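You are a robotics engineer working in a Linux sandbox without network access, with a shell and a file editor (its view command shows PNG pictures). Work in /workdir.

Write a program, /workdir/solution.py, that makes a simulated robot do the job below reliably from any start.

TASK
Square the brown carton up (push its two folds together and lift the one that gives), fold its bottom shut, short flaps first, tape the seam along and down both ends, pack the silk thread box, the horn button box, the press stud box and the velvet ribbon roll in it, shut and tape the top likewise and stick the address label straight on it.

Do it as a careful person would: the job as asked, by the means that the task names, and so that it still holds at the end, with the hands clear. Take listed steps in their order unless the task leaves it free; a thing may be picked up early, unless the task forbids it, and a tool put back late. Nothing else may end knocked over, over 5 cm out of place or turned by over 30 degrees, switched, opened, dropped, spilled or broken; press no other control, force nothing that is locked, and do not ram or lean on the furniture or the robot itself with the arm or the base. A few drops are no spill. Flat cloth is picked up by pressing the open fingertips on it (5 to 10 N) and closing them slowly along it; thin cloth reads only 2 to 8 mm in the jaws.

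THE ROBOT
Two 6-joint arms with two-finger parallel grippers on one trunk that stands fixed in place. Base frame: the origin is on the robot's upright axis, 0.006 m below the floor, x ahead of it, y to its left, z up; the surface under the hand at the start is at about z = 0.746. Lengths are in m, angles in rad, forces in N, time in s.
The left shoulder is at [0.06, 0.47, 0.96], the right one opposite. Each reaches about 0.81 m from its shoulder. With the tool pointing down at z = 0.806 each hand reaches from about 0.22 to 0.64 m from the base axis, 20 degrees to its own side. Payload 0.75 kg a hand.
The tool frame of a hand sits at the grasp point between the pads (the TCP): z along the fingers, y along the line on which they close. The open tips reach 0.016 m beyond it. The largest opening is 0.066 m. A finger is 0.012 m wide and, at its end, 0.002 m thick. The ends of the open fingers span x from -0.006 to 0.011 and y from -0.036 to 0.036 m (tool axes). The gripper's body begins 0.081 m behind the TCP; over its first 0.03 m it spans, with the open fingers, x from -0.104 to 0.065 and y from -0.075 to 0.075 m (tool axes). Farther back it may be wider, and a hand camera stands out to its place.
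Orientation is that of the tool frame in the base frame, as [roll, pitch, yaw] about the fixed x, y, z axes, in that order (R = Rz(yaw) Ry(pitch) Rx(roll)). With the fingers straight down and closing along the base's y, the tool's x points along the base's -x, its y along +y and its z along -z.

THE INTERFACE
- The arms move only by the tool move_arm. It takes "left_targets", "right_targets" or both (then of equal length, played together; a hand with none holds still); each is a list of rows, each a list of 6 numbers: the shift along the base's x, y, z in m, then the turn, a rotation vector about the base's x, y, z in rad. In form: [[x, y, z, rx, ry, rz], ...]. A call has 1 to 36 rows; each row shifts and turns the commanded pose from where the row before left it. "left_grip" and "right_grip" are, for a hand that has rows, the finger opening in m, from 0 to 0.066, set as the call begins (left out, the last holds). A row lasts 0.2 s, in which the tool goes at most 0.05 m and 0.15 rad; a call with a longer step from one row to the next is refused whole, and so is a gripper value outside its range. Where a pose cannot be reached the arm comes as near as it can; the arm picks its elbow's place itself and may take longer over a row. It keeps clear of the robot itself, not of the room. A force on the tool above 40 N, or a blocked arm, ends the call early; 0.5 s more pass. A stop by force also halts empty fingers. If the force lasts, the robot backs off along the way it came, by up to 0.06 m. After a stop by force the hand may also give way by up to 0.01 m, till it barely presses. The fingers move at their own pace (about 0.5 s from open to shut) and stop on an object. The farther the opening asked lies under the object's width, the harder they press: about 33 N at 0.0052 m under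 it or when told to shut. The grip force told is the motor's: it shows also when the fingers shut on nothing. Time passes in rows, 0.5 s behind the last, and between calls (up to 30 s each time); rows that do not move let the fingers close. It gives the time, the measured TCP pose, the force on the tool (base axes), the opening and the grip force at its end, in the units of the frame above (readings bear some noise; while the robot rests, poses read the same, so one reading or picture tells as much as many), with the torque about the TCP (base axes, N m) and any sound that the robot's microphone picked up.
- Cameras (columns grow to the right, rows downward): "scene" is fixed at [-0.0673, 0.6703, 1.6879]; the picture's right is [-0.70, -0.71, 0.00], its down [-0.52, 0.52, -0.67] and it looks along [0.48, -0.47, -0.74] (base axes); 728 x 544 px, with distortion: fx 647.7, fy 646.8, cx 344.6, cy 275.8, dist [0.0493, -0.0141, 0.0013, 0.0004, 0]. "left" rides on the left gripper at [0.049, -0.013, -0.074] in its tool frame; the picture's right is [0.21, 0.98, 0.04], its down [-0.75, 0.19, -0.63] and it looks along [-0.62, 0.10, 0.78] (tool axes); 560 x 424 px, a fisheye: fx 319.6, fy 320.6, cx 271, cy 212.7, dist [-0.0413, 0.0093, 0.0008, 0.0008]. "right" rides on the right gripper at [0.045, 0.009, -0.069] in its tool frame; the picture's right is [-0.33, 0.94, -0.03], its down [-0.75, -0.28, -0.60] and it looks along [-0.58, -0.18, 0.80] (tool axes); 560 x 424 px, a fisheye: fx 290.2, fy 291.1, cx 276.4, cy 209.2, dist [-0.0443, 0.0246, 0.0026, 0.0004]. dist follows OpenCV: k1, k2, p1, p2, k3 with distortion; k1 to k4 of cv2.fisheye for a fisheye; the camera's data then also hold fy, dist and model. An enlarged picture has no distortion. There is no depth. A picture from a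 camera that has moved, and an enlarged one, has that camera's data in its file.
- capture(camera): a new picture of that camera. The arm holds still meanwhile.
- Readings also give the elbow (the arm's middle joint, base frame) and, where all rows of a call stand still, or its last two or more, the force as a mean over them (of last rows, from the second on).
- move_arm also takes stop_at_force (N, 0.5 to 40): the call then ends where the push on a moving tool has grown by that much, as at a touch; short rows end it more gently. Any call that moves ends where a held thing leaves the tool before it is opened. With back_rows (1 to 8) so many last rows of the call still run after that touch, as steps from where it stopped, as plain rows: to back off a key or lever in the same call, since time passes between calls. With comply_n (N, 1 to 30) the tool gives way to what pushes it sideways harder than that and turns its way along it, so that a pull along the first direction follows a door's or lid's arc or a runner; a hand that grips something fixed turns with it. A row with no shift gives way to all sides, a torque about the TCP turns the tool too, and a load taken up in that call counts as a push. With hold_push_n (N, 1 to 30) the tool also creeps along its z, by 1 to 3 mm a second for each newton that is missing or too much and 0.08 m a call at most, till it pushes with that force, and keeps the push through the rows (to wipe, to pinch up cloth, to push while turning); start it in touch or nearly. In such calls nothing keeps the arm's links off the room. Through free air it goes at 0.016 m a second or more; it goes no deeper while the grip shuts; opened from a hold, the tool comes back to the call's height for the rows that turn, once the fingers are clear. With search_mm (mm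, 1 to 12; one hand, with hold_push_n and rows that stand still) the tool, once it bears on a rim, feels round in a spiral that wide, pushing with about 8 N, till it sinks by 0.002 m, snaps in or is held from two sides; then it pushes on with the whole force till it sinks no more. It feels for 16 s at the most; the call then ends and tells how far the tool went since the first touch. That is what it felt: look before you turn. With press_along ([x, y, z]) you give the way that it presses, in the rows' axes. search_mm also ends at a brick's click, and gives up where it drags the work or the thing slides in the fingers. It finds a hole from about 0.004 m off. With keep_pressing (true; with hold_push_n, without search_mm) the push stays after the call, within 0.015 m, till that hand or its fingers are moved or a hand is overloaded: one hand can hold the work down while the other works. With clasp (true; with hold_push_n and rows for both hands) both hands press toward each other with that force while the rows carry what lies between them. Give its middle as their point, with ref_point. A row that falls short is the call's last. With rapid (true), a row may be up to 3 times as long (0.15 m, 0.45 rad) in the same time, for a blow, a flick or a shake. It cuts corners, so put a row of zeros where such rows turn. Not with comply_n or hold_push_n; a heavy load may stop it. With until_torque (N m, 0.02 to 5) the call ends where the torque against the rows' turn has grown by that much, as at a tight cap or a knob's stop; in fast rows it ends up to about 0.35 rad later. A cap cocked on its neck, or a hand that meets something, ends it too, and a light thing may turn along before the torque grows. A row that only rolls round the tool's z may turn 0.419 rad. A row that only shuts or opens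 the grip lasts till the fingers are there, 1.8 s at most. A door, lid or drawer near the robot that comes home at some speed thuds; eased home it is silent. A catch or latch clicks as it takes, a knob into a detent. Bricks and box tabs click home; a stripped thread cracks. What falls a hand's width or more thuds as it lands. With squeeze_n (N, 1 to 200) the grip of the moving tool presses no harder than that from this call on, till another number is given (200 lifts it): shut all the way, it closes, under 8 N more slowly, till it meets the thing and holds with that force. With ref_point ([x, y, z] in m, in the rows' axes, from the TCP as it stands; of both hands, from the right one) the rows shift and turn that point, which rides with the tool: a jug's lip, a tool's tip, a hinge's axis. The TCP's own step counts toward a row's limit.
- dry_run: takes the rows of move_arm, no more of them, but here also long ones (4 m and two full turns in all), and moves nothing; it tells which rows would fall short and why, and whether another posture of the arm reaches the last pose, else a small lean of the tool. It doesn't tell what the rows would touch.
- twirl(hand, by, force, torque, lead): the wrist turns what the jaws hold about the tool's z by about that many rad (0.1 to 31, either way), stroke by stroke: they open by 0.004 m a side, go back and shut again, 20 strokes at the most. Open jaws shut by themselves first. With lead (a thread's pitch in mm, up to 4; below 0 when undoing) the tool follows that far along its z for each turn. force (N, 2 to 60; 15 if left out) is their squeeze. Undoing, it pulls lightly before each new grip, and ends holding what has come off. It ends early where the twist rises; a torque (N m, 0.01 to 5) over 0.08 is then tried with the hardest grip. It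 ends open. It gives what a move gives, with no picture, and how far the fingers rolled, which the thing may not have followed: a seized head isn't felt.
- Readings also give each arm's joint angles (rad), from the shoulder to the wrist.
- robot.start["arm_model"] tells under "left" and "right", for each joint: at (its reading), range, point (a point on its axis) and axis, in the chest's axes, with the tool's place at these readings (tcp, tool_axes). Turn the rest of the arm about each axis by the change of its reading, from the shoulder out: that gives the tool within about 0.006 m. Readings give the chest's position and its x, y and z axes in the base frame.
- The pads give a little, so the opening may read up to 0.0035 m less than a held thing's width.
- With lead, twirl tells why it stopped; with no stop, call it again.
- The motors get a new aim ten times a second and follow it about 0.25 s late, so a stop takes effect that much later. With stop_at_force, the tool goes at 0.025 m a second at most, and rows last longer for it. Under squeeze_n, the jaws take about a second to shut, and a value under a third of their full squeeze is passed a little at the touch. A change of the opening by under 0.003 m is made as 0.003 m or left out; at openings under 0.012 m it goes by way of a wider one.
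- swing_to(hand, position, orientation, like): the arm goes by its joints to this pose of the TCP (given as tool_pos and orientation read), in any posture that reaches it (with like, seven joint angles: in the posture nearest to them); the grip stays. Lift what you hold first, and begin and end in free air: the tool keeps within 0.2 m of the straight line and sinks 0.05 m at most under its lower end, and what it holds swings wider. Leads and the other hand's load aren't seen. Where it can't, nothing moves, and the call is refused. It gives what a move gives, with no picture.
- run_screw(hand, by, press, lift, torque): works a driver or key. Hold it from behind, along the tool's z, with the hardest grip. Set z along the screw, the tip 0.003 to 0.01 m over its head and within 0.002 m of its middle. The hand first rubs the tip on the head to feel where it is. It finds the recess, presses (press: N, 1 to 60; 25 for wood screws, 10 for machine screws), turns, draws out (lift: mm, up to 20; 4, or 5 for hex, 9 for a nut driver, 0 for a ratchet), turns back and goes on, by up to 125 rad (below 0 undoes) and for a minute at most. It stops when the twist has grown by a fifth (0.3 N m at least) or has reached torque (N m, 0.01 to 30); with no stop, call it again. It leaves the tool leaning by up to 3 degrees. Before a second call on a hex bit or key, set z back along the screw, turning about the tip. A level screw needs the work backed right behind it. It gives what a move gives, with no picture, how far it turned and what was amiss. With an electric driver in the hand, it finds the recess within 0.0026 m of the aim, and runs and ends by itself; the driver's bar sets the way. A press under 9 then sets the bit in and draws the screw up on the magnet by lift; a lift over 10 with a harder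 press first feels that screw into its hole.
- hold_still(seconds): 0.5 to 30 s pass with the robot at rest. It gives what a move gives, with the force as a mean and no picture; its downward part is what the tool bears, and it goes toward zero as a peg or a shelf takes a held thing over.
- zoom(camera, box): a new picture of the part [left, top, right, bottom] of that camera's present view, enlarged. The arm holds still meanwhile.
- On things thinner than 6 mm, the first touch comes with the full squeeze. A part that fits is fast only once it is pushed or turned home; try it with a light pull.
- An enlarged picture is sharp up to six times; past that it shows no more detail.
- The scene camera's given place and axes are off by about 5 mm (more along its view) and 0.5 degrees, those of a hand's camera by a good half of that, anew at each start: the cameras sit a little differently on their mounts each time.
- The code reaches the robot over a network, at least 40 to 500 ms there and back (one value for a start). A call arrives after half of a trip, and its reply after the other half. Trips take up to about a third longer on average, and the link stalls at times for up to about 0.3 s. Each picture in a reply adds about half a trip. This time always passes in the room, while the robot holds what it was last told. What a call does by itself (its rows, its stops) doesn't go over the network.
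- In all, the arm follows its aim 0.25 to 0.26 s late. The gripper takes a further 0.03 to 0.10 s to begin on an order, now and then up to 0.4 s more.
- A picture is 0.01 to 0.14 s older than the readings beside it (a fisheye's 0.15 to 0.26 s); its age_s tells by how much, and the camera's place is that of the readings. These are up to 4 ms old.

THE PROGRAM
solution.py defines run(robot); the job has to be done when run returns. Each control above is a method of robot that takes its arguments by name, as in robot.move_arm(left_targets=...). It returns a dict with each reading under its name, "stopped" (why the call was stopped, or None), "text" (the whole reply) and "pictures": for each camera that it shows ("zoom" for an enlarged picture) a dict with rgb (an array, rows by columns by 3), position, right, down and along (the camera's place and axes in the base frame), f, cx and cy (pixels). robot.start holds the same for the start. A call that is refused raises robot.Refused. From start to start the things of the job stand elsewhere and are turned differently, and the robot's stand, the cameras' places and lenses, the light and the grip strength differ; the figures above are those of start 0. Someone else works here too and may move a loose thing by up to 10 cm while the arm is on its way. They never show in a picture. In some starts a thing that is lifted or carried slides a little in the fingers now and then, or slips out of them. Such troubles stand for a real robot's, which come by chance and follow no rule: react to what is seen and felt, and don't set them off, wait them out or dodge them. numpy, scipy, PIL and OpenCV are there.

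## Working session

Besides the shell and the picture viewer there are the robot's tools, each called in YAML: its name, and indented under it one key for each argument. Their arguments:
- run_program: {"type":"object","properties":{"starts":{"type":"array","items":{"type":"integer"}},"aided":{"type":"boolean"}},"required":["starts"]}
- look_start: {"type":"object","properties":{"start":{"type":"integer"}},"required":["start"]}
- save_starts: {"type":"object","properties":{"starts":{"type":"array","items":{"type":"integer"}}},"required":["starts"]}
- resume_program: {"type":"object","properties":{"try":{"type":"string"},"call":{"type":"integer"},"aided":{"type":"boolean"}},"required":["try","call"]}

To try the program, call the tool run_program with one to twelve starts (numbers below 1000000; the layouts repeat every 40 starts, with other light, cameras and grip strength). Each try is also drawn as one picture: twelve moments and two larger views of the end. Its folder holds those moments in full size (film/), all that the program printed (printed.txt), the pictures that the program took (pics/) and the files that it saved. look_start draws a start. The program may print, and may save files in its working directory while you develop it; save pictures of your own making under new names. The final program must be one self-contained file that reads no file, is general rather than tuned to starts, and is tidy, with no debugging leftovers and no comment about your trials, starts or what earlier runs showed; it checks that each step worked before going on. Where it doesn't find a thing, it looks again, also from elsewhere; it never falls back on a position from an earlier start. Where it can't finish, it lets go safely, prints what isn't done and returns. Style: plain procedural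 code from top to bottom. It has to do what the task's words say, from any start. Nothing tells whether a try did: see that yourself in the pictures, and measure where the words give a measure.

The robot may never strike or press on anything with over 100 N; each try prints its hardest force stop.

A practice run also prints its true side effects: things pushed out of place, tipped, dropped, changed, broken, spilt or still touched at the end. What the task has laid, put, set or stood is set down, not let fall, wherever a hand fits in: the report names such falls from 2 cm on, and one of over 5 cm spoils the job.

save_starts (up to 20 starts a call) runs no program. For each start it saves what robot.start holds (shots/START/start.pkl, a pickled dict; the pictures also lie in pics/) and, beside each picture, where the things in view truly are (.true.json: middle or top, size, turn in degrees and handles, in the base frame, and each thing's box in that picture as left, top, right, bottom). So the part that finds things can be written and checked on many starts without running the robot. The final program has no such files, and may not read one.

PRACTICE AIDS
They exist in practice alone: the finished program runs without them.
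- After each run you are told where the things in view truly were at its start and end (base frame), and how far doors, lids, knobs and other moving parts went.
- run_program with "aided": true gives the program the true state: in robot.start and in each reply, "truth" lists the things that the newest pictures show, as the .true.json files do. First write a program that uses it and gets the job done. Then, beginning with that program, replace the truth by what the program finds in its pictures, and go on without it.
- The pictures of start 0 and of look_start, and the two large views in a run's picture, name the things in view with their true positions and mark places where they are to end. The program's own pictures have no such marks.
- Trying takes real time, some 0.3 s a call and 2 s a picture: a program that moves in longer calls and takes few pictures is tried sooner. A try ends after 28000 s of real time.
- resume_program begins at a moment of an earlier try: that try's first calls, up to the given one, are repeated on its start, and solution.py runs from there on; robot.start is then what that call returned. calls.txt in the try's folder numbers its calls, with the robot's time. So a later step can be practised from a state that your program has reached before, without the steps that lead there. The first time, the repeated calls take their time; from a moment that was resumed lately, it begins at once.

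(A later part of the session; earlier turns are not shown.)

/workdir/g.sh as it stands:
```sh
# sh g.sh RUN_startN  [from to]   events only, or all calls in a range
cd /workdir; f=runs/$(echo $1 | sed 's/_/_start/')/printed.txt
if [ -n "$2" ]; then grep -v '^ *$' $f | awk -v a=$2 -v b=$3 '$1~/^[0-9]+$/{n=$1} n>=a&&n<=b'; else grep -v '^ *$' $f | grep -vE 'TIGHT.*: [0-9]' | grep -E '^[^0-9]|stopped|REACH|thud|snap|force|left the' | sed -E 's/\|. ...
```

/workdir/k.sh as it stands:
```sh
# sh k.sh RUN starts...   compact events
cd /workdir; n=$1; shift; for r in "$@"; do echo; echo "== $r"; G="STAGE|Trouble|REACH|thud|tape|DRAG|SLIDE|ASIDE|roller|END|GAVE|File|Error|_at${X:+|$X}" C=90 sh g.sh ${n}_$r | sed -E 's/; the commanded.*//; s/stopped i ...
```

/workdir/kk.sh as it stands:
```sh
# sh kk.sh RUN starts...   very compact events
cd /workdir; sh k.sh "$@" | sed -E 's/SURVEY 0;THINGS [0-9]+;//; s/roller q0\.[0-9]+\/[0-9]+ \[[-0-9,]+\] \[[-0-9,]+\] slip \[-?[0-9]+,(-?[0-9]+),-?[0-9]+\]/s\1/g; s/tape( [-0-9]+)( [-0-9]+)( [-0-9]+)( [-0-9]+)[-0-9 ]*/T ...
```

run_program:
  starts: [11,17,19,12,13,4,3,1]
  aided: true

```text
start 11: the program ran to its end; ended at 1966 s after 930 calls; force stops 0; side effects: none; picture: runs/110_start11/film.png
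truly, at the start (base frame, m): brown carton middle [0.49, -0.23, 0.754], turned -93.0 degrees; silk thread box middle [0.4, -0.07, 0.768], turned 95.0 degrees; brown carton inside top [0.445, -0.228, 0.831], turned -93.0 degrees; horn button box middle [0.366, 0.032, 0.767], turned -133.0 degrees; press stud box middle [0.514, 0.115, 0.765], turned -155.0 degrees; velvet ribbon roll middle [0.438, 0.015, 0.766], turned 25.0 degrees; address label middle [0.575, -0.009, 0.827], turned -93.0 degrees; brown carton back bottom flap middle [0.395, -0.376, 0.763], turned to 0.0 degrees (shut 90.0, open 0.0); brown carton front bottom flap middle [0.401, -0.226, 0.754], turned to 0.0 degrees (shut 90.0, open 0.0); brown carton left bottom flap middle [0.406, -0.196, 0.76], turned to 0.0 degrees (shut 90.0, open 0.0); brown carton back wall middle [0.483, -0.38, 0.763], turned to 178.0 degrees (shut 90.0, open 0.0); black project board middle [0.482, -0.305, 0.746], turned -93.0 degrees; brown carton left wall middle [0.491, -0.2, 0.76], turned to 2.0 degrees (shut 90.0, open 0.0); brown carton back top flap middle [0.572, -0.384, 0.763], turned to 0.0 degrees (shut 90.0, open 0.0); brown carton left top flap middle [0.576, -0.204, 0.76], turned to 0.0 degrees (shut 90.0, open 0.0); brown carton front top flap middle [0.579, -0.234, 0.754], turned to 0.0 degrees (shut 90.0, open 0.0)
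truly, at the end (base frame, m): brown carton middle [0.47, -0.118, 0.804], turned -53.0 degrees; address label middle [0.398, -0.147, 0.857], turned -143.0 degrees; red tape gun middle [0.479, -0.627, 0.781], turned 8.0 degrees; black project board middle [0.482, -0.305, 0.746], turned -93.0 degrees; brown carton back wall middle [0.346, -0.208, 0.804], turned to 89.7 degrees (shut 90.0, open 0.0); brown carton right wall middle [0.472, -0.249, 0.804], turned to 90.3 degrees (shut 90.0, open 0.0); brown carton right top flap middle [0.45, -0.218, 0.851], turned to 90.0 degrees (shut 90.0, open 0.0); brown carton back top flap middle [0.377, -0.186, 0.855], turned to 90.2 degrees (shut 90.0, open 0.0)
truly, parts that move: brown carton back bottom flap turns from 90 (shut) to 0 (open) degrees: 0 at the start, -1.7 to 90.3 on the way, 90 at the end; brown carton front bottom flap turns from 90 (shut) to 0 (open) degrees: 0 at the start, 0 to 90.3 on the way, 90 at the end; brown carton left bottom flap turns from 90 (shut) to 0 (open) degrees: 0 at the start, 0 to 140.7 on the way, 89.7 at the end; brown carton back wall turns from 90 (shut) to 0 (open) degrees: 178 at the start, 45 to 178 on the way, 89.7 at the end; brown carton left wall turns from 90 (shut) to 0 (open) degrees: 2 at the start, 2 to 135 on the way, 90.3 at the end; brown carton back top flap turns from 90 (shut) to 0 (open) degrees: 0 at the start, -64.6 to 90.3 on the way, 90.2 at the end; brown carton left top flap turns from 90 (shut) to 0 (open) degrees: 0 at the start, -47.8 to 137.1 on the way, 90 at the end; brown carton front top flap turns from 90 (shut) to 0 (open) degrees: 0 at the start, -55.7 to 90.3 on the way, 90.3 at the end

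start 17: the program ran to its end; ended at 1595 s after 771 calls; force stops 0; side effects: none; picture: runs/110_start17/film.png
truly, at the start (base frame, m): brown carton middle [0.491, -0.031, 0.758], turned -76.0 degrees; silk thread box middle [0.345, 0.094, 0.772], turned 175.0 degrees; brown carton inside top [0.447, -0.042, 0.835], turned -76.0 degrees; horn button box middle [0.269, 0.252, 0.771], turned 115.0 degrees; press stud box middle [0.453, 0.297, 0.769], turned -150.0 degrees; velvet ribbon roll middle [0.421, 0.15, 0.771], turned -91.0 degrees; address label middle [0.508, 0.206, 0.832], turned -76.0 degrees; label feeder middle [0.533, 0.212, 0.794], turned -76.0 degrees; brown carton left bottom flap middle [0.401, -0.023, 0.765], turned to 0.0 degrees (shut 90.0, open 0.0); brown carton front bottom flap middle [0.405, -0.053, 0.758], turned to 0.0 degrees (shut 90.0, open 0.0); brown carton back bottom flap middle [0.442, -0.198, 0.767], turned to 0.0 degrees (shut 90.0, open 0.0); brown carton left wall middle [0.483, -0.002, 0.765], turned to 2.0 degrees (shut 90.0, open 0.0); black project board middle [0.504, -0.105, 0.75], turned -76.0 degrees; brown carton back wall middle [0.528, -0.176, 0.767], turned to 178.0 degrees (shut 90.0, open 0.0); brown carton left top flap middle [0.565, 0.019, 0.765], turned to 0.0 degrees (shut 90.0, open 0.0); brown carton front top flap middle [0.577, -0.009, 0.758], turned to 0.0 degrees (shut 90.0, open 0.0)
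truly, at the end (base frame, m): brown carton middle [0.486, -0.12, 0.809], turned -58.0 degrees; address label middle [0.41, -0.14, 0.861], turned -148.0 degrees; brown carton right top flap middle [0.457, -0.218, 0.856], turned to 90.0 degrees (shut 90.0, open 0.0); brown carton right wall middle [0.477, -0.25, 0.809], turned to 90.6 degrees (shut 90.0, open 0.0); red tape gun middle [0.588, -0.414, 0.785], turned 25.0 degrees; brown carton back top flap middle [0.387, -0.179, 0.859], turned to 90.3 degrees (shut 90.0, open 0.0); brown carton back wall middle [0.355, -0.2, 0.809], turned to 89.4 degrees (shut 90.0, open 0.0); brown carton front top flap middle [0.454, -0.14, 0.859], turned to 90.3 degrees (shut 90.0, open 0.0); brown carton back bottom flap middle [0.387, -0.179, 0.758], turned to 90.0 degrees (shut 90.0, open 0.0); brown carton left top flap middle [0.384, -0.102, 0.856], turned to 90.0 degrees (shut 90.0, open 0.0); brown carton left wall middle [0.364, -0.069, 0.809], turned to 90.6 degrees (shut 90.0, open 0.0); black project board middle [0.504, -0.105, 0.75], turned -76.0 degrees
truly, parts that move: brown carton left bottom flap turns from 90 (shut) to 0 (open) degrees: 0 at the start, 0 to 138.4 on the way, 89.7 at the end; brown carton front bottom flap turns from 90 (shut) to 0 (open) degrees: 0 at the start, -0.4 to 90.3 on the way, 90 at the end; brown carton back bottom flap turns from 90 (shut) to 0 (open) degrees: 0 at the start, -1.7 to 90.3 on the way, 90 at the end; brown carton left wall turns from 90 (shut) to 0 (open) degrees: 2 at the start, 2 to 135 on the way, 90.6 at the end; brown carton back wall turns from 90 (shut) to 0 (open) degrees: 178 at the start, 45 to 178 on the way, 89.4 at the end; brown carton left top flap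 turns from 90 (shut) to 0 (open) degrees: 0 at the start, -45.8 to 141.2 on the way, 90 at the end; brown carton front top flap turns from 90 (shut) to 0 (open) degrees: 0 at the start, -47.8 to 90.4 on the way, 90.3 at the end; brown carton back top flap turns from 90 (shut) to 0 (open) degrees: 0 at the start, -63.7 to 90.3 on the way, 90.3 at the end

start 19: the program ran to its end; ended at 1775 s after 803 calls; force stops 0; side effects: none; picture: runs/110_start19/film.png
truly, at the start (base frame, m): brown carton middle [0.446, -0.049, 0.747], turned -77.0 degrees; silk thread box middle [0.261, 0.136, 0.76], turned 118.0 degrees; brown carton inside top [0.403, -0.059, 0.824], turned -77.0 degrees; horn button box middle [0.254, 0.245, 0.759], turned 117.0 degrees; press stud box middle [0.332, 0.254, 0.758], turned 47.0 degrees; velvet ribbon roll middle [0.368, 0.079, 0.759], turned -14.0 degrees; address label middle [0.47, 0.187, 0.82], turned -77.0 degrees; label feeder middle [0.496, 0.193, 0.783], turned -77.0 degrees; brown carton left bottom flap middle [0.357, -0.038, 0.753], turned to 0.0 degrees (shut 90.0, open 0.0); brown carton front bottom flap middle [0.36, -0.069, 0.747], turned to 0.0 degrees (shut 90.0, open 0.0); brown carton left wall middle [0.44, -0.02, 0.753], turned to 2.0 degrees (shut 90.0, open 0.0); brown carton back bottom flap middle [0.393, -0.215, 0.756], turned to 0.0 degrees (shut 90.0, open 0.0); black project board middle [0.458, -0.123, 0.739], turned -77.0 degrees; brown carton right bottom flap middle [0.403, -0.243, 0.75], turned to -0.0 degrees (shut 90.0, open 0.0); brown carton back wall middle [0.479, -0.195, 0.756], turned to 178.0 degrees (shut 90.0, open 0.0); brown carton left top flap middle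 [0.523, -0.001, 0.753], turned to 0.0 degrees (shut 90.0, open 0.0)
truly, at the end (base frame, m): brown carton middle [0.46, -0.13, 0.798], turned -56.0 degrees; address label middle [0.383, -0.156, 0.85], turned -146.0 degrees; brown carton right top flap middle [0.435, -0.229, 0.844], turned to 89.9 degrees (shut 90.0, open 0.0); brown carton right wall middle [0.457, -0.261, 0.798], turned to 90.3 degrees (shut 90.0, open 0.0); red tape gun middle [0.536, -0.431, 0.774], turned 23.0 degrees; brown carton back top flap middle [0.364, -0.194, 0.848], turned to 90.3 degrees (shut 90.0, open 0.0); brown carton back wall middle [0.333, -0.216, 0.798], turned to 89.7 degrees (shut 90.0, open 0.0); brown carton back bottom flap middle [0.364, -0.194, 0.747], turned to 90.0 degrees (shut 90.0, open 0.0); brown carton front top flap middle [0.428, -0.151, 0.848], turned to 90.2 degrees (shut 90.0, open 0.0); brown carton left top flap middle [0.357, -0.116, 0.844], turned to 90.0 degrees (shut 90.0, open 0.0); brown carton left wall middle [0.336, -0.085, 0.798], turned to 90.3 degrees (shut 90.0, open 0.0); black project board middle [0.458, -0.123, 0.739], turned -77.0 degrees
truly, parts that move: brown carton left bottom flap turns from 90 (shut) to 0 (open) degrees: 0 at the start, 0 to 137.5 on the way, 89.7 at the end; brown carton front bottom flap turns from 90 (shut) to 0 (open) degrees: 0 at the start, -0.2 to 90.4 on the way, 90 at the end; brown carton left wall turns from 90 (shut) to 0 (open) degrees: 2 at the start, 2 to 135 on the way, 90.3 at the end; brown carton back bottom flap turns from 90 (shut) to 0 (open) degrees: 0 at the start, -1.8 to 90.3 on the way, 90 at the end; brown carton right bottom flap turns from 90 (shut) to 0 (open) degrees: -0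 at the start, -0.1 to 104.6 on the way, 89.7 at the end; brown carton back wall turns from 90 (shut) to 0 (open) degrees: 178 at the start, 45 to 178 on the way, 89.7 at the end; brown carton left top flap turns from 90 (shut) to 0 (open) degrees: 0 at the start, -45.9 to 136 on the way, 90 at the end; brown carton front top flap turns from 90 (shut) to 0 (open) degrees: 0 at the start, -55 to 90.3 on the way, 90.2 at the end

start 12: the program ran to its end; ended at 1602 s after 774 calls; force stops 0; side effects: none; picture: runs/110_start12/film.png
truly, at the start (base frame, m): brown carton middle [0.421, -0.134, 0.763], turned -100.0 degrees; silk thread box middle [0.321, 0.074, 0.777], turned 40.0 degrees; brown carton inside top [0.377, -0.126, 0.84], turned -100.0 degrees; horn button box middle [0.391, 0.228, 0.776], turned 178.0 degrees; press stud box middle [0.424, 0.124, 0.774], turned -109.0 degrees; velvet ribbon roll middle [0.396, 0.045, 0.776], turned 115.0 degrees; address label middle [0.534, 0.075, 0.836], turned -100.0 degrees; brown carton left bottom flap middle [0.342, -0.089, 0.769], turned to 0.0 degrees (shut 90.0, open 0.0); brown carton front bottom flap middle [0.333, -0.118, 0.763], turned to 0.0 degrees (shut 90.0, open 0.0); brown carton left wall middle [0.426, -0.104, 0.769], turned to 2.0 degrees (shut 90.0, open 0.0); brown carton back bottom flap middle [0.307, -0.266, 0.772], turned to 0.0 degrees (shut 90.0, open 0.0); black project board middle [0.403, -0.207, 0.755], turned -100.0 degrees; brown carton back wall middle [0.395, -0.281, 0.772], turned to 178.0 degrees (shut 90.0, open 0.0); brown carton left top flap middle [0.51, -0.119, 0.769], turned to 0.0 degrees (shut 90.0, open 0.0); brown carton front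 top flap middle [0.508, -0.149, 0.763], turned to 0.0 degrees (shut 90.0, open 0.0); brown carton back top flap middle [0.482, -0.297, 0.772], turned to 0.0 degrees (shut 90.0, open 0.0)
truly, at the end (base frame, m): brown carton middle [0.465, -0.128, 0.814], turned -50.0 degrees; address label middle [0.396, -0.164, 0.866], turned -140.0 degrees; red tape gun middle [0.362, -0.524, 0.79], turned 0.0 degrees; brown carton back wall middle [0.348, -0.227, 0.814], turned to 89.8 degrees (shut 90.0, open 0.0); brown carton right wall middle [0.475, -0.259, 0.814], turned to 90.2 degrees (shut 90.0, open 0.0); brown carton back top flap middle [0.377, -0.202, 0.864], turned to 90.2 degrees (shut 90.0, open 0.0); black project board middle [0.403, -0.207, 0.755], turned -100.0 degrees; brown carton front top flap middle [0.436, -0.153, 0.864], turned to 90.3 degrees (shut 90.0, open 0.0); brown carton left top flap middle [0.362, -0.125, 0.86], turned to 90.0 degrees (shut 90.0, open 0.0)
truly, parts that move: brown carton left bottom flap turns from 90 (shut) to 0 (open) degrees: 0 at the start, 0 to 140.3 on the way, 89.7 at the end; brown carton front bottom flap turns from 90 (shut) to 0 (open) degrees: 0 at the start, 0 to 90.3 on the way, 90 at the end; brown carton left wall turns from 90 (shut) to 0 (open) degrees: 2 at the start, 2 to 135 on the way, 90.2 at the end; brown carton back bottom flap turns from 90 (shut) to 0 (open) degrees: 0 at the start, -1.7 to 90.3 on the way, 90 at the end; brown carton back wall turns from 90 (shut) to 0 (open) degrees: 178 at the start, 45 to 178 on the way, 89.8 at the end; brown carton left top flap turns from 90 (shut) to 0 (open) degrees: 0 at the start, -48.4 to 138.2 on the way, 90 at the end; brown carton front top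 flap turns from 90 (shut) to 0 (open) degrees: 0 at the start, -54.9 to 90.3 on the way, 90.3 at the end; brown carton back top flap turns from 90 (shut) to 0 (open) degrees: 0 at the start, -64.4 to 90.3 on the way, 90.2 at the end

start 13: the program ran to its end; ended at 1764 s after 760 calls; force stops 1, the hardest at 40 N; side effects: none; picture: runs/110_start13/film.png
truly, at the start (base frame, m): brown carton middle [0.415, -0.335, 0.761], turned -105.0 degrees; silk thread box middle [0.339, -0.075, 0.774], turned -119.0 degrees; brown carton inside top [0.372, -0.323, 0.838], turned -105.0 degrees; horn button box middle [0.375, 0.029, 0.773], turned -15.0 degrees; press stud box middle [0.444, -0.028, 0.771], turned -82.0 degrees; velvet ribbon roll middle [0.395, -0.15, 0.772], turned -38.0 degrees; address label middle [0.548, -0.138, 0.834], turned -105.0 degrees; brown carton back wall middle [0.375, -0.479, 0.77], turned to 178.0 degrees (shut 90.0, open 0.0); black project board middle [0.39, -0.405, 0.753], turned -105.0 degrees; brown carton back bottom flap middle [0.29, -0.455, 0.77], turned to 0.0 degrees (shut 90.0, open 0.0); brown carton left wall middle [0.423, -0.306, 0.767], turned to 2.0 degrees (shut 90.0, open 0.0); brown carton back top flap middle [0.461, -0.503, 0.77], turned to 0.0 degrees (shut 90.0, open 0.0); brown carton front bottom flap middle [0.33, -0.311, 0.761], turned to 0.0 degrees (shut 90.0, open 0.0); brown carton left bottom flap middle [0.341, -0.283, 0.767], turned to 0.0 degrees (shut 90.0, open 0.0); brown carton front top flap middle [0.501, -0.358, 0.761], turned to 0.0 degrees (shut 90.0, open 0.0); brown carton left top flap middle [0.505, -0.328, 0.767], turned to 0.0 degrees (shut 90.0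, open 0.0)
truly, at the end (base frame, m): brown carton middle [0.439, -0.2, 0.811], turned -54.0 degrees; address label middle [0.364, -0.231, 0.864], turned -144.0 degrees; red tape gun middle [0.313, -0.719, 0.788], turned -5.0 degrees; black project board middle [0.39, -0.405, 0.753], turned -105.0 degrees; brown carton back wall middle [0.316, -0.292, 0.811], turned to 90.4 degrees (shut 90.0, open 0.0); brown carton back top flap middle [0.347, -0.269, 0.862], turned to 90.3 degrees (shut 90.0, open 0.0); brown carton right top flap middle [0.418, -0.301, 0.858], turned to 90.0 degrees (shut 90.0, open 0.0); brown carton right wall middle [0.441, -0.332, 0.811], turned to 89.6 degrees (shut 90.0, open 0.0); brown carton left top flap middle [0.337, -0.19, 0.858], turned to 90.0 degrees (shut 90.0, open 0.0); brown carton front top flap middle [0.408, -0.222, 0.862], turned to 90.3 degrees (shut 90.0, open 0.0)
truly, parts that move: brown carton back wall turns from 90 (shut) to 0 (open) degrees: 178 at the start, 45 to 178 on the way, 90.4 at the end; brown carton back bottom flap turns from 90 (shut) to 0 (open) degrees: 0 at the start, -1.7 to 90.3 on the way, 90 at the end; brown carton left wall turns from 90 (shut) to 0 (open) degrees: 2 at the start, 2 to 135 on the way, 89.6 at the end; brown carton back top flap turns from 90 (shut) to 0 (open) degrees: 0 at the start, -58 to 90.4 on the way, 90.3 at the end; brown carton front bottom flap turns from 90 (shut) to 0 (open) degrees: 0 at the start, 0 to 90.3 on the way, 90 at the end; brown carton left bottom flap turns from 90 (shut) to 0 (open) degrees: 0 at the start, 0 to 142.4 on the way, 89.7 at the end; brown carton front top flap turns from 90 (shut) to 0 (open) degrees: 0 at the start, -62.6 to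 90.3 on the way, 90.3 at the end; brown carton left top flap turns from 90 (shut) to 0 (open) degrees: 0 at the start, -51.3 to 143.7 on the way, 90 at the end

start 4: the program ran to its end; ended at 1726 s after 822 calls; force stops 0; side effects: none; picture: runs/110_start4/film.png
truly, at the start (base frame, m): brown carton middle [0.495, -0.209, 0.759], turned -95.0 degrees; silk thread box middle [0.375, -0.003, 0.772], turned -9.0 degrees; brown carton inside top [0.45, -0.205, 0.836], turned -95.0 degrees; horn button box middle [0.398, 0.114, 0.771], turned -73.0 degrees; press stud box middle [0.547, 0.12, 0.769], turned 72.0 degrees; velvet ribbon roll middle [0.492, -0.016, 0.771], turned -97.0 degrees; address label middle [0.589, 0.009, 0.832], turned -95.0 degrees; brown carton left bottom flap middle [0.413, -0.172, 0.765], turned to 0.0 degrees (shut 90.0, open 0.0); brown carton front bottom flap middle [0.406, -0.201, 0.759], turned to 0.0 degrees (shut 90.0, open 0.0); label feeder middle [0.614, 0.007, 0.795], turned -95.0 degrees; brown carton back bottom flap middle [0.393, -0.351, 0.768], turned to 0.0 degrees (shut 90.0, open 0.0); brown carton left wall middle [0.497, -0.179, 0.765], turned to 2.0 degrees (shut 90.0, open 0.0); black project board middle [0.483, -0.283, 0.751], turned -95.0 degrees; brown carton right bottom flap middle [0.395, -0.381, 0.762], turned to -0.0 degrees (shut 90.0, open 0.0); brown carton back wall middle [0.482, -0.358, 0.768], turned to 178.0 degrees (shut 90.0, open 0.0); brown carton right wall middle [0.479, -0.388, 0.762], turned to 2.0 degrees (shut 90.0, open 0.0)
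truly, at the end (base frame, m): brown carton middle [0.461, -0.135, 0.81], turned -54.0 degrees; address label middle [0.387, -0.167, 0.862], turned -144.0 degrees; red tape gun middle [0.467, -0.6, 0.786], turned 6.0 degrees; brown carton back wall middle [0.337, -0.225, 0.81], turned to 89.8 degrees (shut 90.0, open 0.0); brown carton right top flap middle [0.44, -0.235, 0.856], turned to 90.0 degrees (shut 90.0, open 0.0); brown carton right wall middle [0.462, -0.266, 0.81], turned to 90.2 degrees (shut 90.0, open 0.0); brown carton back top flap middle [0.368, -0.203, 0.86], turned to 90.3 degrees (shut 90.0, open 0.0); black project board middle [0.483, -0.283, 0.751], turned -95.0 degrees; brown carton front top flap middle [0.43, -0.157, 0.86], turned to 90.3 degrees (shut 90.0, open 0.0); brown carton left top flap middle [0.358, -0.125, 0.856], turned to 90.0 degrees (shut 90.0, open 0.0)
truly, parts that move: brown carton left bottom flap turns from 90 (shut) to 0 (open) degrees: 0 at the start, 0 to 134.4 on the way, 89.7 at the end; brown carton front bottom flap turns from 90 (shut) to 0 (open) degrees: 0 at the start, -0.1 to 90.3 on the way, 90 at the end; brown carton back bottom flap turns from 90 (shut) to 0 (open) degrees: 0 at the start, -1.7 to 90.3 on the way, 90 at the end; brown carton left wall turns from 90 (shut) to 0 (open) degrees: 2 at the start, 2 to 135 on the way, 90.2 at the end; brown carton right bottom flap turns from 90 (shut) to 0 (open) degrees: -0 at the start, -0 to 104.5 on the way, 89.7 at the end; brown carton back wall turns from 90 (shut) to 0 (open) degrees: 178 at the start, 45 to 178 on the way, 89.8 at the end; brown carton right wall turns from 90 (shut) to 0 (open) degrees: 2 at the start, 2 to 135 on the way, 90.2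 at the end; brown carton left top flap turns from 90 (shut) to 0 (open) degrees: 0 at the start, -44.9 to 139.6 on the way, 90 at the end

start 3: the program ran to its end; ended at 1770 s after 782 calls; force stops 0; side effects: none; picture: runs/110_start3/film.png
truly, at the start (base frame, m): brown carton middle [0.525, -0.159, 0.76], turned -88.0 degrees; silk thread box middle [0.387, 0.015, 0.774], turned -145.0 degrees; brown carton inside top [0.48, -0.16, 0.837], turned -88.0 degrees; horn button box middle [0.391, 0.123, 0.773], turned 69.0 degrees; press stud box middle [0.481, 0.133, 0.771], turned -160.0 degrees; velvet ribbon roll middle [0.485, 0.036, 0.772], turned -160.0 degrees; address label middle [0.591, 0.069, 0.834], turned -88.0 degrees; brown carton left bottom flap middle [0.439, -0.132, 0.767], turned to 0.0 degrees (shut 90.0, open 0.0); brown carton front bottom flap middle [0.436, -0.162, 0.76], turned to 0.0 degrees (shut 90.0, open 0.0); brown carton back bottom flap middle [0.441, -0.312, 0.769], turned to 0.0 degrees (shut 90.0, open 0.0); brown carton left wall middle [0.524, -0.129, 0.767], turned to 2.0 degrees (shut 90.0, open 0.0); black project board middle [0.522, -0.234, 0.752], turned -88.0 degrees; brown carton back wall middle [0.53, -0.309, 0.769], turned to 178.0 degrees (shut 90.0, open 0.0); brown carton left top flap middle [0.608, -0.125, 0.767], turned to 0.0 degrees (shut 90.0, open 0.0); brown carton front top flap middle [0.613, -0.155, 0.76], turned to 0.0 degrees (shut 90.0, open 0.0); brown carton back top flap middle [0.619, -0.305, 0.769], turned to 0.0 degrees (shut 90.0, open 0.0)
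truly, at the end (base frame, m): brown carton middle [0.493, -0.128, 0.811], turned -57.0 degrees; address label middle [0.417, -0.151, 0.864], turned -147.0 degrees; red tape gun middle [0.542, -0.55, 0.787], turned 13.0 degrees; brown carton right wall middle [0.487, -0.259, 0.811], turned to 90.7 degrees (shut 90.0, open 0.0); brown carton right top flap middle [0.467, -0.227, 0.858], turned to 90.0 degrees (shut 90.0, open 0.0); brown carton back wall middle [0.364, -0.211, 0.811], turned to 89.3 degrees (shut 90.0, open 0.0); brown carton back top flap middle [0.395, -0.19, 0.861], turned to 90.3 degrees (shut 90.0, open 0.0); brown carton back bottom flap middle [0.395, -0.19, 0.76], turned to 90.0 degrees (shut 90.0, open 0.0); black project board middle [0.522, -0.234, 0.752], turned -88.0 degrees; brown carton front top flap middle [0.461, -0.149, 0.861], turned to 90.3 degrees (shut 90.0, open 0.0); brown carton left top flap middle [0.39, -0.113, 0.858], turned to 90.0 degrees (shut 90.0, open 0.0)
truly, parts that move: brown carton left bottom flap turns from 90 (shut) to 0 (open) degrees: 0 at the start, 0 to 139.5 on the way, 89.7 at the end; brown carton front bottom flap turns from 90 (shut) to 0 (open) degrees: 0 at the start, -0.2 to 90.3 on the way, 90 at the end; brown carton back bottom flap turns from 90 (shut) to 0 (open) degrees: 0 at the start, -1.7 to 90.3 on the way, 90 at the end; brown carton left wall turns from 90 (shut) to 0 (open) degrees: 2 at the start, 2 to 135 on the way, 90.7 at the end; brown carton back wall turns from 90 (shut) to 0 (open) degrees: 178 at the start, 45 to 178 on the way, 89.3 at the end; brown carton left top flap turns from 90 (shut) to 0 (open) degrees: 0 at the start, -46.6 to 141.9 on the way, 90 at the end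; brown carton front top flap turns from 90 (shut) to 0 (open) degrees: 0 at the start, -47.4 to 90.3 on the way, 90.3 at the end; brown carton back top flap turns from 90 (shut) to 0 (open) degrees: 0 at the start, -64.4 to 90.3 on the way, 90.3 at the end

start 1: the program ran to its end; ended at 2004 s after 846 calls; force stops 0; side effects: none; picture: runs/110_start1/film.png
truly, at the start (base frame, m): brown carton middle [0.439, -0.085, 0.747], turned -101.0 degrees; silk thread box middle [0.356, 0.124, 0.76], turned -93.0 degrees; brown carton inside top [0.395, -0.076, 0.823], turned -101.0 degrees; horn button box middle [0.359, 0.227, 0.759], turned 81.0 degrees; press stud box middle [0.465, 0.207, 0.757], turned -19.0 degrees; velvet ribbon roll middle [0.439, 0.065, 0.758], turned -178.0 degrees; address label middle [0.556, 0.121, 0.82], turned -101.0 degrees; brown carton front bottom flap middle [0.352, -0.067, 0.747], turned to 0.0 degrees (shut 90.0, open 0.0); brown carton left bottom flap middle [0.361, -0.039, 0.753], turned to 0.0 degrees (shut 90.0, open 0.0); brown carton back bottom flap middle [0.322, -0.214, 0.756], turned to 0.0 degrees (shut 90.0, open 0.0); brown carton left wall middle [0.445, -0.055, 0.753], turned to 2.0 degrees (shut 90.0, open 0.0); black project board middle [0.419, -0.157, 0.739], turned -101.0 degrees; brown carton back wall middle [0.409, -0.232, 0.756], turned to 178.0 degrees (shut 90.0, open 0.0); brown carton right bottom flap middle [0.32, -0.245, 0.749], turned to -0.0 degrees (shut 90.0, open 0.0); brown carton right wall middle [0.403, -0.262, 0.749], turned to 2.0 degrees (shut 90.0, open 0.0); brown carton left top flap middle [0.528, -0.072, 0.753], turned to 0.0 degrees (shut 90.0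, open 0.0)
truly, at the end (base frame, m): brown carton middle [0.459, -0.122, 0.797], turned -58.0 degrees; address label middle [0.38, -0.145, 0.85], turned -149.0 degrees; red tape gun middle [0.367, -0.473, 0.774], turned -1.0 degrees; brown carton right wall middle [0.451, -0.254, 0.797], turned to 89.6 degrees (shut 90.0, open 0.0); brown carton back wall middle [0.329, -0.204, 0.797], turned to 90.4 degrees (shut 90.0, open 0.0); brown carton right top flap middle [0.43, -0.221, 0.844], turned to 90.0 degrees (shut 90.0, open 0.0); brown carton back top flap middle [0.361, -0.184, 0.848], turned to 90.2 degrees (shut 90.0, open 0.0); brown carton back bottom flap middle [0.361, -0.184, 0.747], turned to 90.0 degrees (shut 90.0, open 0.0); brown carton front top flap middle [0.426, -0.142, 0.848], turned to 90.3 degrees (shut 90.0, open 0.0); black project board middle [0.419, -0.157, 0.739], turned -101.0 degrees; brown carton left top flap middle [0.358, -0.105, 0.844], turned to 90.0 degrees (shut 90.0, open 0.0); brown carton left wall middle [0.337, -0.073, 0.797], turned to 89.6 degrees (shut 90.0, open 0.0)
truly, parts that move: brown carton front bottom flap turns from 90 (shut) to 0 (open) degrees: 0 at the start, 0 to 90.3 on the way, 90 at the end; brown carton left bottom flap turns from 90 (shut) to 0 (open) degrees: 0 at the start, 0 to 141.2 on the way, 89.7 at the end; brown carton back bottom flap turns from 90 (shut) to 0 (open) degrees: 0 at the start, -1.7 to 90.3 on the way, 90 at the end; brown carton left wall turns from 90 (shut) to 0 (open) degrees: 2 at the start, 2 to 135 on the way, 89.6 at the end; brown carton back wall turns from 90 (shut) to 0 (open) degrees: 178 at the start, 45 to 178 on the way, 90.4 at the end; brown carton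 right bottom flap turns from 90 (shut) to 0 (open) degrees: -0 at the start, -0 to 105.5 on the way, 89.7 at the end; brown carton right wall turns from 90 (shut) to 0 (open) degrees: 2 at the start, 2 to 135 on the way, 89.6 at the end; brown carton left top flap turns from 90 (shut) to 0 (open) degrees: 0 at the start, -46.8 to 141.5 on the way, 90 at the end
```

```bash
cd /workdir; cp -r src bak/src_110; sh kk.sh 110 11 17 19 12 13 4 3 1; cat /tmp/cov.txt | grep ';.*;' | cut -c1-220; wc -l /tmp/cov.txt; cat dev/tails.py
```

```text
== 11
SQUARE 121;ASIDE silk;SLIDE [-64,45,0] -8;STAND 175;BRACE 189;SEAL1 224;s-3;s-5;T - 50;T 2 50;T 0 50;! the tape has a gap;s-2;s-3;T - 50;T 22 51;ASIDE 450;TURN 455;OPEN 482;SILK 523;ASIDE horn;HORN 581;PRESS 623;VELVET 665;SEAL2 709;! the flaps aren't held flat;s0;s-1;T - 44;T 30 44;PEEL 880;_at q0.09/89 label None;LABEL 901;_at q0.59/109 label 0.6;TIDY 925;END 930;END 930 1966;
== 17
SQUARE 120;ASIDE silk;ASIDE velve;SLIDE [-4,15,0] 8;SLIDE [-17,-4,0] 3;STAND 200;BRACE 214;SEAL1 249;s-5;s-6;T - 42;T 32 42;ASIDE 370;TURN 375;OPEN 402;SILK 440;HORN 468;PRESS 512;VELVET 560;SEAL2 603;s-6;s-7;T - 48;T 36 47;PEEL 725;_at q0.13/28 label None;LABEL 744;_at q0.64/151 label -0.1;TIDY 766;END 771;END 771 1594;
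== 19
SQUARE 126;ASIDE velve;SLIDE [-33,1,0] 0;STAND 178;BRACE 195;SEAL1 231;! the flaps aren't held flat;s-1;s-3;T 19 57;ASIDE 398;TURN 402;OPEN 430;SILK 466;HORN 510;PRESS 551;VELVET 595;SEAL2 638;s-1;s-3;T 17 58;PEEL 757;_at q0.01/54 label None;LABEL 776;_at q0.67/162 label -0.7;TIDY 798;END 803;END 803 1774;
== 12
SQUARE 119;ASIDE velve;STAND 164;BRACE 178;SEAL1 213;DRAG gun [15,-30,0] 16;s-4;s-5;T - 58;T 15 59;ASIDE 353;TURN 358;OPEN 384;SILK 423;HORN 449;PRESS 498;VELVET 540;SEAL2 582;s1;s-2;T - 53;T 30 53;PEEL 706;_at q0.10/97 label None;LABEL 727;_at q0.70/162 label 0.3;TIDY 753;DRAG gun [-13,25,0] -29;END 774;END 774 1602;
== 13
SQUARE 117;ASIDE silk;ASIDE velve;SLIDE [-125,63,0] 16;STAND 184;BRACE 200;SEAL1 236;s1;s0;T - 64;T 35 64;ASIDE 359;TURN 364;OPEN 390;SILK 425;HORN 466;PRESS 493;VELVET 521;SEAL2 562;! row 23 (right hand): the force on the tool passed its limit at 40 N (t;s1;s0;T - 46;T 39 47;PEEL 706;_at q0.26/108 label None;LABEL 729;_at q0.71/162 label 0.2;TIDY 755;END 760;END 760 1763;
== 4
SQUARE 118;ASIDE silk;SLIDE [-79,30,0] -1;STAND 174;BRACE 191;SEAL1 226;! the flaps aren't held flat;s2;s0;T 26 54;ASIDE 398;TURN 402;OPEN 430;SILK 467;HORN 515;PRESS 563;VELVET 606;SEAL2 651;s-1;s-4;T 25 53;PEEL 772;_at q0.35/108 label None;LABEL 793;_at q0.70/157 label -0.0;TIDY 817;END 822;END 822 1726;
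== 3
SQUARE 121;ASIDE silk;SLIDE [-49,17,0] 0;STAND 175;BRACE 190;SEAL1 225;s0;s-1;T - 72;T 48 69;ASIDE 351;TURN 356;OPEN 385;SILK 427;HORN 474;PRESS 518;VELVET 563;SEAL2 607;s-3;s-4;T - 68;T 44 66;PEEL 732;_at q0.22/108 label None;LABEL 753;_at q0.65/162 label 0.2;TIDY 777;END 782;END 782 1769;
== 1
SQUARE 122;ASIDE velve;STAND 166;BRACE 180;SEAL1 214;DRAG gun [30,0,0] 16;s-7;T -7 37;T 25 37;ASIDE 353;TURN 357;OPEN 385;SILK 426;HORN 468;PRESS 510;VELVET 555;SEAL2 600;2x ! the tape gun can't be seen in the hand;s-4;T 23 36;PEEL 783;_at q0.18/92 label None;LABEL 804;_at q0.72/151 label -0.4;TIDY 828;DRAG gun [-29,-4,0] -26;END 846;END 846 2003;
105: [536,-240,746] 4; [open] open the long flaps; 
126: [424,-400,755] -15; [silk] set the silk thread box down; [silk] set the silk thread box down; [peel] take the label; 
141: [550,-229,739] 7; [open] open the long flaps; [seal2] tape the seam; [seal2] DRAG gun [44,-239,0] -7; [seal2] drag the tape gun; [seal2] DRAG gun [44,-239,0] -7; [seal2] drag the tape gun; [seal2] DRAG gun [44,-239,
142: [380,-233,754] -14; [seal1] DRAG gun [12,-46,0] 16; [tidy] DRAG gun [-12,46,0] -16; 
156: [357,-345,737] -11; [seal2] fold the far flap; [seal2] fold the far flap; [seal2] fold the far flap; [seal2] fold the far flap; 
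158: [532,-86,747] 14; [turn] turn the carton over; [turn] turn the carton over; [turn] turn the carton over; [turn] turn the carton over; [open] open the long flaps; 
162: [398,-230,751] -13; [seal1] DRAG gun [13,-31,0] 16; [tidy] DRAG gun [-13,31,0] -16; 
167: [441,-250,739] -12; [seal1] DRAG gun [0,-15,0] 8; 
168: [402,-163,751] -7; [seal1] DRAG gun [16,-14,0] 16; 
170: [531,-78,754] 9; [turn] turn the carton over; [turn] turn the carton over; [open] open the long flaps; 
171: [449,-262,741] -12; [seal1] DRAG gun [0,0,0] 8; 
174: [524,-48,744] 13; [turn] turn the carton over; [turn] turn the carton over; [turn] turn the carton over; [turn] turn the carton over; [open] open the long flaps; 
175: [478,-265,737] 2; [silk] move the right hand: -3; [velvet] move the right hand: -7; 
179: [533,-41,738] 13; [square] there is no place to square the carton up; [square] there is no place to square the carton up; [square] there is no place to square the carton up; [square] there is no place to square the 
182: [409,-258,742] -10; [seal1] DRAG gun [0,-15,0] 8; 
183: [540,-74,738] 14; [square] there is no place to square the carton up; [square] there is no place to square the carton up; [square] there is no place to square the carton up; [square] there is no place to square the 
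184: [442,-189,750] -14; [seal1] DRAG gun [31,13,0] 16; [tidy] DRAG gun [-31,-13,0] -16; 
187: [424,-238,742] -7; [seal1] DRAG gun [0,0,0] 8; 
188: [459,-192,748] -12; [seal1] DRAG gun [15,-1,0] 0; 
190: [425,-99,748] 1; [turn] turn the carton over; 
191: [550,-151,744] 14; [seal1] tape the seam; [seal1] DRAG gun [110,-120,0] 1; [seal1] tape the seam; [seal1] DRAG gun [86,-162,0] -3; [seal1] drag the tape gun; [seal1] DRAG gun [86,-162,0] -3; [seal1] drag the tape gu
194: [543,-155,745] 11; [turn] turn the carton over; [turn] turn the carton over; [open] open the long flaps; 
195: [387,-198,742] -14; [seal1] DRAG gun [26,-62,0] 16; [tidy] DRAG gun [-26,62,0] -16; 
197: [524,-64,747] 13; [seal1] tape the seam; [turn] turn the carton over; [turn] turn the carton over; [turn] turn the carton over; [open] open the long flaps; 
198: [537,-200,747] 9; [seal1] tape the seam; [seal1] DRAG gun [58,-170,0] -7; [seal1] tape the seam; [seal1] DRAG gun [59,-180,0] -6; [seal1] drag the tape gun; [seal1] DRAG gun [59,-180,0] -6; [seal1] drag the tape gun
47 /tmp/cov.txt
exec(open('/workdir/vt.py').read())
import re
ims=[]
for run in sys.argv[1:]:
    run=run.replace('_','_start'); st=states(run); n=0; rips=[]; done=True
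    for l in open(rdir(run)+'/printed.txt'):
        if re.match(r'\d+ ',l): n=int(l.split()[0])
        if 'heard' in l and ('rip' in l or 'snap' in l):
            S.update(st[n]); note_errors(S['errors']); c,k=S['carton']; p,m=pose('right'); r=((p+m@S['roller'][0]-c)@k-Z*LID)*1000
            if abs(r[1])>108 and r[2]<0: rips.append(''.join(w.strip()[0] for w in l.split('|')[0].split('heard:')[1].split(','))+str(np.round(r).astype(int).tolist()).replace(' ',''))
            done=False
        if l.strip().startswith('tape') and not done:
            cs=at_call(run,n+4,3); c,k=S['carton']; o=[]
            for s in (-1,1):
                best=None
                for cam in cs:
                    zs=np.arange(5,75,2.); pts=c+np.array([[(x,s*0.1083,LID-z/1000) for x in (-.01,-.005,.005,.01,-.055,-.045,.045,.055)] for z in zs])@k.T
                    if unit(cam['position']-pts[0,0])@k[:,1]*s>0.25 and in_view(cam,pts.reshape(-1,3),[]).all():
                        t=chroma(cam,pts)@[.5,-.85]; t=t[:,:4].mean(1)-t[:,4:].mean(1)
                        if t[2:8].mean()>0.1 and (best is None or t[2:8].mean()>best[0]): best=t[2:8].mean(),zs[np.argmax(np.r_[t[:-1]<t[2:8].mean()*0.6,True]&(zs>10))]
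                o.append(best and best[1])
            if o[0]: print(run,*rips,o); rips=[]; done=True
```

```bash
cd /workdir; python3 dev/tails.py 110_11 110_17 110_19 110_12 110_13 110_4 110_3 110_1; sh g.sh 110_13 | grep -B3 -A3 'passed its' | head -12; grep -n "roller q" runs/110_start1/printed.txt | cut -c1-90; ls runs/110_start1/*roller*; grep -B2 "  tape " runs/110_start11/printed.txt | cut -c1-100 | head -12
```

```text
110_start11 r[0,119,-15] r[0,111,-55] r[-6,-111,-43] r[2,123,-15] r[3,111,-53] [np.float64(59.0), np.float64(59.0)]
110_start11 r[-2,-116,-49] r[-5,-110,-18] r[-1,118,-16] rsr[1,110,-54] [np.float64(73.0), np.float64(73.0)]
110_start17 r[-5,-112,-42] r[-1,116,-12] r[-2,109,-56] [np.float64(57.0), np.float64(59.0)]
110_start17 r[-6,-110,-48] r[-2,122,-15] rsr[-4,112,-56] [np.float64(73.0), np.float64(73.0)]
110_start19 r[-4,-112,-39] r[0,119,-13] r[-1,109,-53] [np.float64(61.0), np.float64(57.0)]
110_start19 r[0,-115,-48] r[1,117,-11] rsr[0,112,-54] [np.float64(73.0), np.float64(73.0)]
110_start12 r[-2,-116,-43] r[-1,119,-14] r[-2,111,-56] [np.float64(59.0), np.float64(59.0)]
110_start12 r[-2,-117,-47] r[-5,-111,-16] r[0,123,-14] rsr[1,110,-53] [np.float64(73.0), np.float64(73.0)]
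110_start13 r[-3,-119,-43] r[-6,-112,-15] r[0,118,-12] r[3,110,-54] [np.float64(55.0), np.float64(55.0)]
110_start13 r[-2,-117,-48] r[-6,-109,-14] r[1,119,-12] rsr[5,113,-53] [np.float64(73.0), np.float64(73.0)]
110_start4 r[-2,-115,-40] r[-1,117,-12] [np.float64(61.0), np.float64(37.0)]
110_start4 r[-1,-113,-48] r[0,119,-16] [np.float64(73.0), np.float64(73.0)]
110_start3 r[0,123,-14] r[-1,109,-54] [np.float64(59.0), np.float64(59.0)]
110_start3 r[0,-113,-49] r[-3,118,-12] rsr[-3,110,-53] [np.float64(73.0), np.float64(73.0)]
110_start1 r[3,117,-11] r[2,108,-54] [np.float64(57.0), np.float64(55.0)]
110_start1 r[-1,116,-11] rsr[-3,108,-55] [np.float64(73.0), np.float64(73.0)]
STAGE seal2 at 562
 carton q0.57/1170 [0,-2] 2 at [8,-10] -4 sh 1 fl -34 -27 -34 -35 
 carton q0.61/1084 [0,-2] 2 at [9,-10] -4 sh 1 fl -33 57 -35 65 
Trouble: stopped in row 23 (right hand): the force on the tool passed its limit at 40 N (the readings are from after the stop); the commanded pose is now the measured one
598 R[318 -244 868] e[0 0 0] F[-4 -3 7] stopped in row 23 (right hand): the force on the tool passed its limit at 40 N (the readings are from after the stop); the command
 carton q0.64/949 [-1,-2] 3 at [26,-4] 0 sh 0 fl 31 90(87) 48 91(87) 
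 carton q0.71/590 [0,-2] 2 at [28,-2] 0 sh 0 fl 89 93 90 91 
 gun q0.64/441 [-1,-2,0] 1 
182:   roller q0.66/102 [0,1,0] [2,1,-1] slip [0,-7,1] 
504:   roller q0.64/93 [-1,1,0] [0,0,0] slip [0,-4,1] 
runs/110_start1/v294_roller.jpg
runs/110_start1/v331_roller.jpg
runs/110_start1/v667_roller.jpg
runs/110_start1/v673_roller.jpg
runs/110_start1/v697_roller.jpg
runs/110_start1/v703_roller.jpg
runs/110_start1/v727_roller.jpg
runs/110_start1/v766_roller.jpg
   carton q0.45/740 [2,-1] 2 at [19,-2] 4 sh 1 fl 90 90 90 90 
346 R[ 252 -311 1071] e[ 0 -2 1] 0d F[0 1 3] g65.8   
   tape - - 51 50 49 48 48 49 49 49 47 49 47 35 32 
351 R[ 444 -380 1072] e[1 0 1] 0d F[-9 0 -5] g65.8   
   tape 0 2 50 50 50 50 48 48 47 45 44 42 39 36 33 
356 R[ 511 -357 1071] e[ 1 -2 0] 0d F[-15 -3 -8] g65.8   
   tape -0 0 50 50 51 50 50 49 49 48 48 48 48 47 48 
--
   carton q0.45/742 [1,0] 2 at [17,-2] 4 sh 2 fl 90 90 90 90 
441 R[ 254 -312 1071] e[ 3 -2 0] 1d F[-1 2 5] g65.8   
   tape - - 51 50 50 48 48 50 49 49 47 48 47 35 31 
446 R[ 444 -380 1070] e[ 2 -1 0] 0d F[-9 0 -6] g65.8   
```

```bash
cd /workdir && ls && wc -l src/*.py && cat s.sh b.sh kk.sh g.sh e.sh
```

```text
b.sh
bak
c.sh
d.sh
dev
e.sh
g.sh
k.sh
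kk.sh
m.sh
mm.sh
mont.py
p.sh
pics
q.sh
r.py
runs
s.sh
shots
show_truth.py
solution.py
src
st.py
start0
tools.py
v.sh
vt.py
w.sh
z.sh
   283 src/1_arm.py
   227 src/2_room.py
    74 src/3_things.py
   586 src/4_sight.py
  1212 src/5_job.py
  2382 total
# sh s.sh RUN FIRST LAST  (resume at a stage)   |  ST=n sh s.sh - survey LAST
cd /workdir; echo "def main(robot):
    for n in ('long flaps','short flaps'): S.get('room',{}).pop(n,0)
    staged('$2','${3:-end}')" > dev/t.py
if [ "$1" = - ]; then sh b.sh; else r=$(basename $(ls -d runs/$1* | head -1)); n=$(grep "STAGE $2 at" runs/$r/printed.txt | awk '{print $4}'); echo "resume $r $n"; sh b.sh $r $n; fi
cd /workdir; (echo "RESUME='$1 $2'.split(); DRY=False"; cat src/*.py dev/h.py dev/aid.py dev/t.py) > solution.py; python3 dev/dry.py $ST
# sh kk.sh RUN starts...   very compact events
cd /workdir; sh k.sh "$@" | sed -E 's/SURVEY 0;THINGS [0-9]+;//; s/roller q0\.[0-9]+\/[0-9]+ \[[-0-9,]+\] \[[-0-9,]+\] slip \[-?[0-9]+,(-?[0-9]+),-?[0-9]+\]/s\1/g; s/tape( [-0-9]+)( [-0-9]+)( [-0-9]+)( [-0-9]+)[-0-9 ]*/T\2\4/g; s/(label -?[0-9]+\.[0-9])[0-9]*/\1/; s/x [RL]\[[^;]*;/;/g' | cut -c1-${C:-700}
# sh g.sh RUN_startN  [from to]   events only, or all calls in a range
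cd /workdir; f=runs/$(echo $1 | sed 's/_/_start/')/printed.txt
if [ -n "$2" ]; then grep -v '^ *$' $f | awk -v a=$2 -v b=$3 '$1~/^[0-9]+$/{n=$1} n>=a&&n<=b'; else grep -v '^ *$' $f | grep -vE 'TIGHT.*: [0-9]' | grep -E '^[^0-9]|stopped|REACH|thud|snap|force|left the' | sed -E 's/\|.*//' | grep -E "${G:-.}"; fi | sed -E 's/ [BFLR][BT]=(89|90)//g; s/ +/ /g; s/\[ /[/g; s/W90 //; s/ t90//; s/ g0.0//g; s/ [01]d//g' | cut -c1-${C:-170}
cd /workdir; python3 -c "
import sys; sys.path.insert(0,'/workdir')
from r import *
exec(sys.stdin.read())"
```

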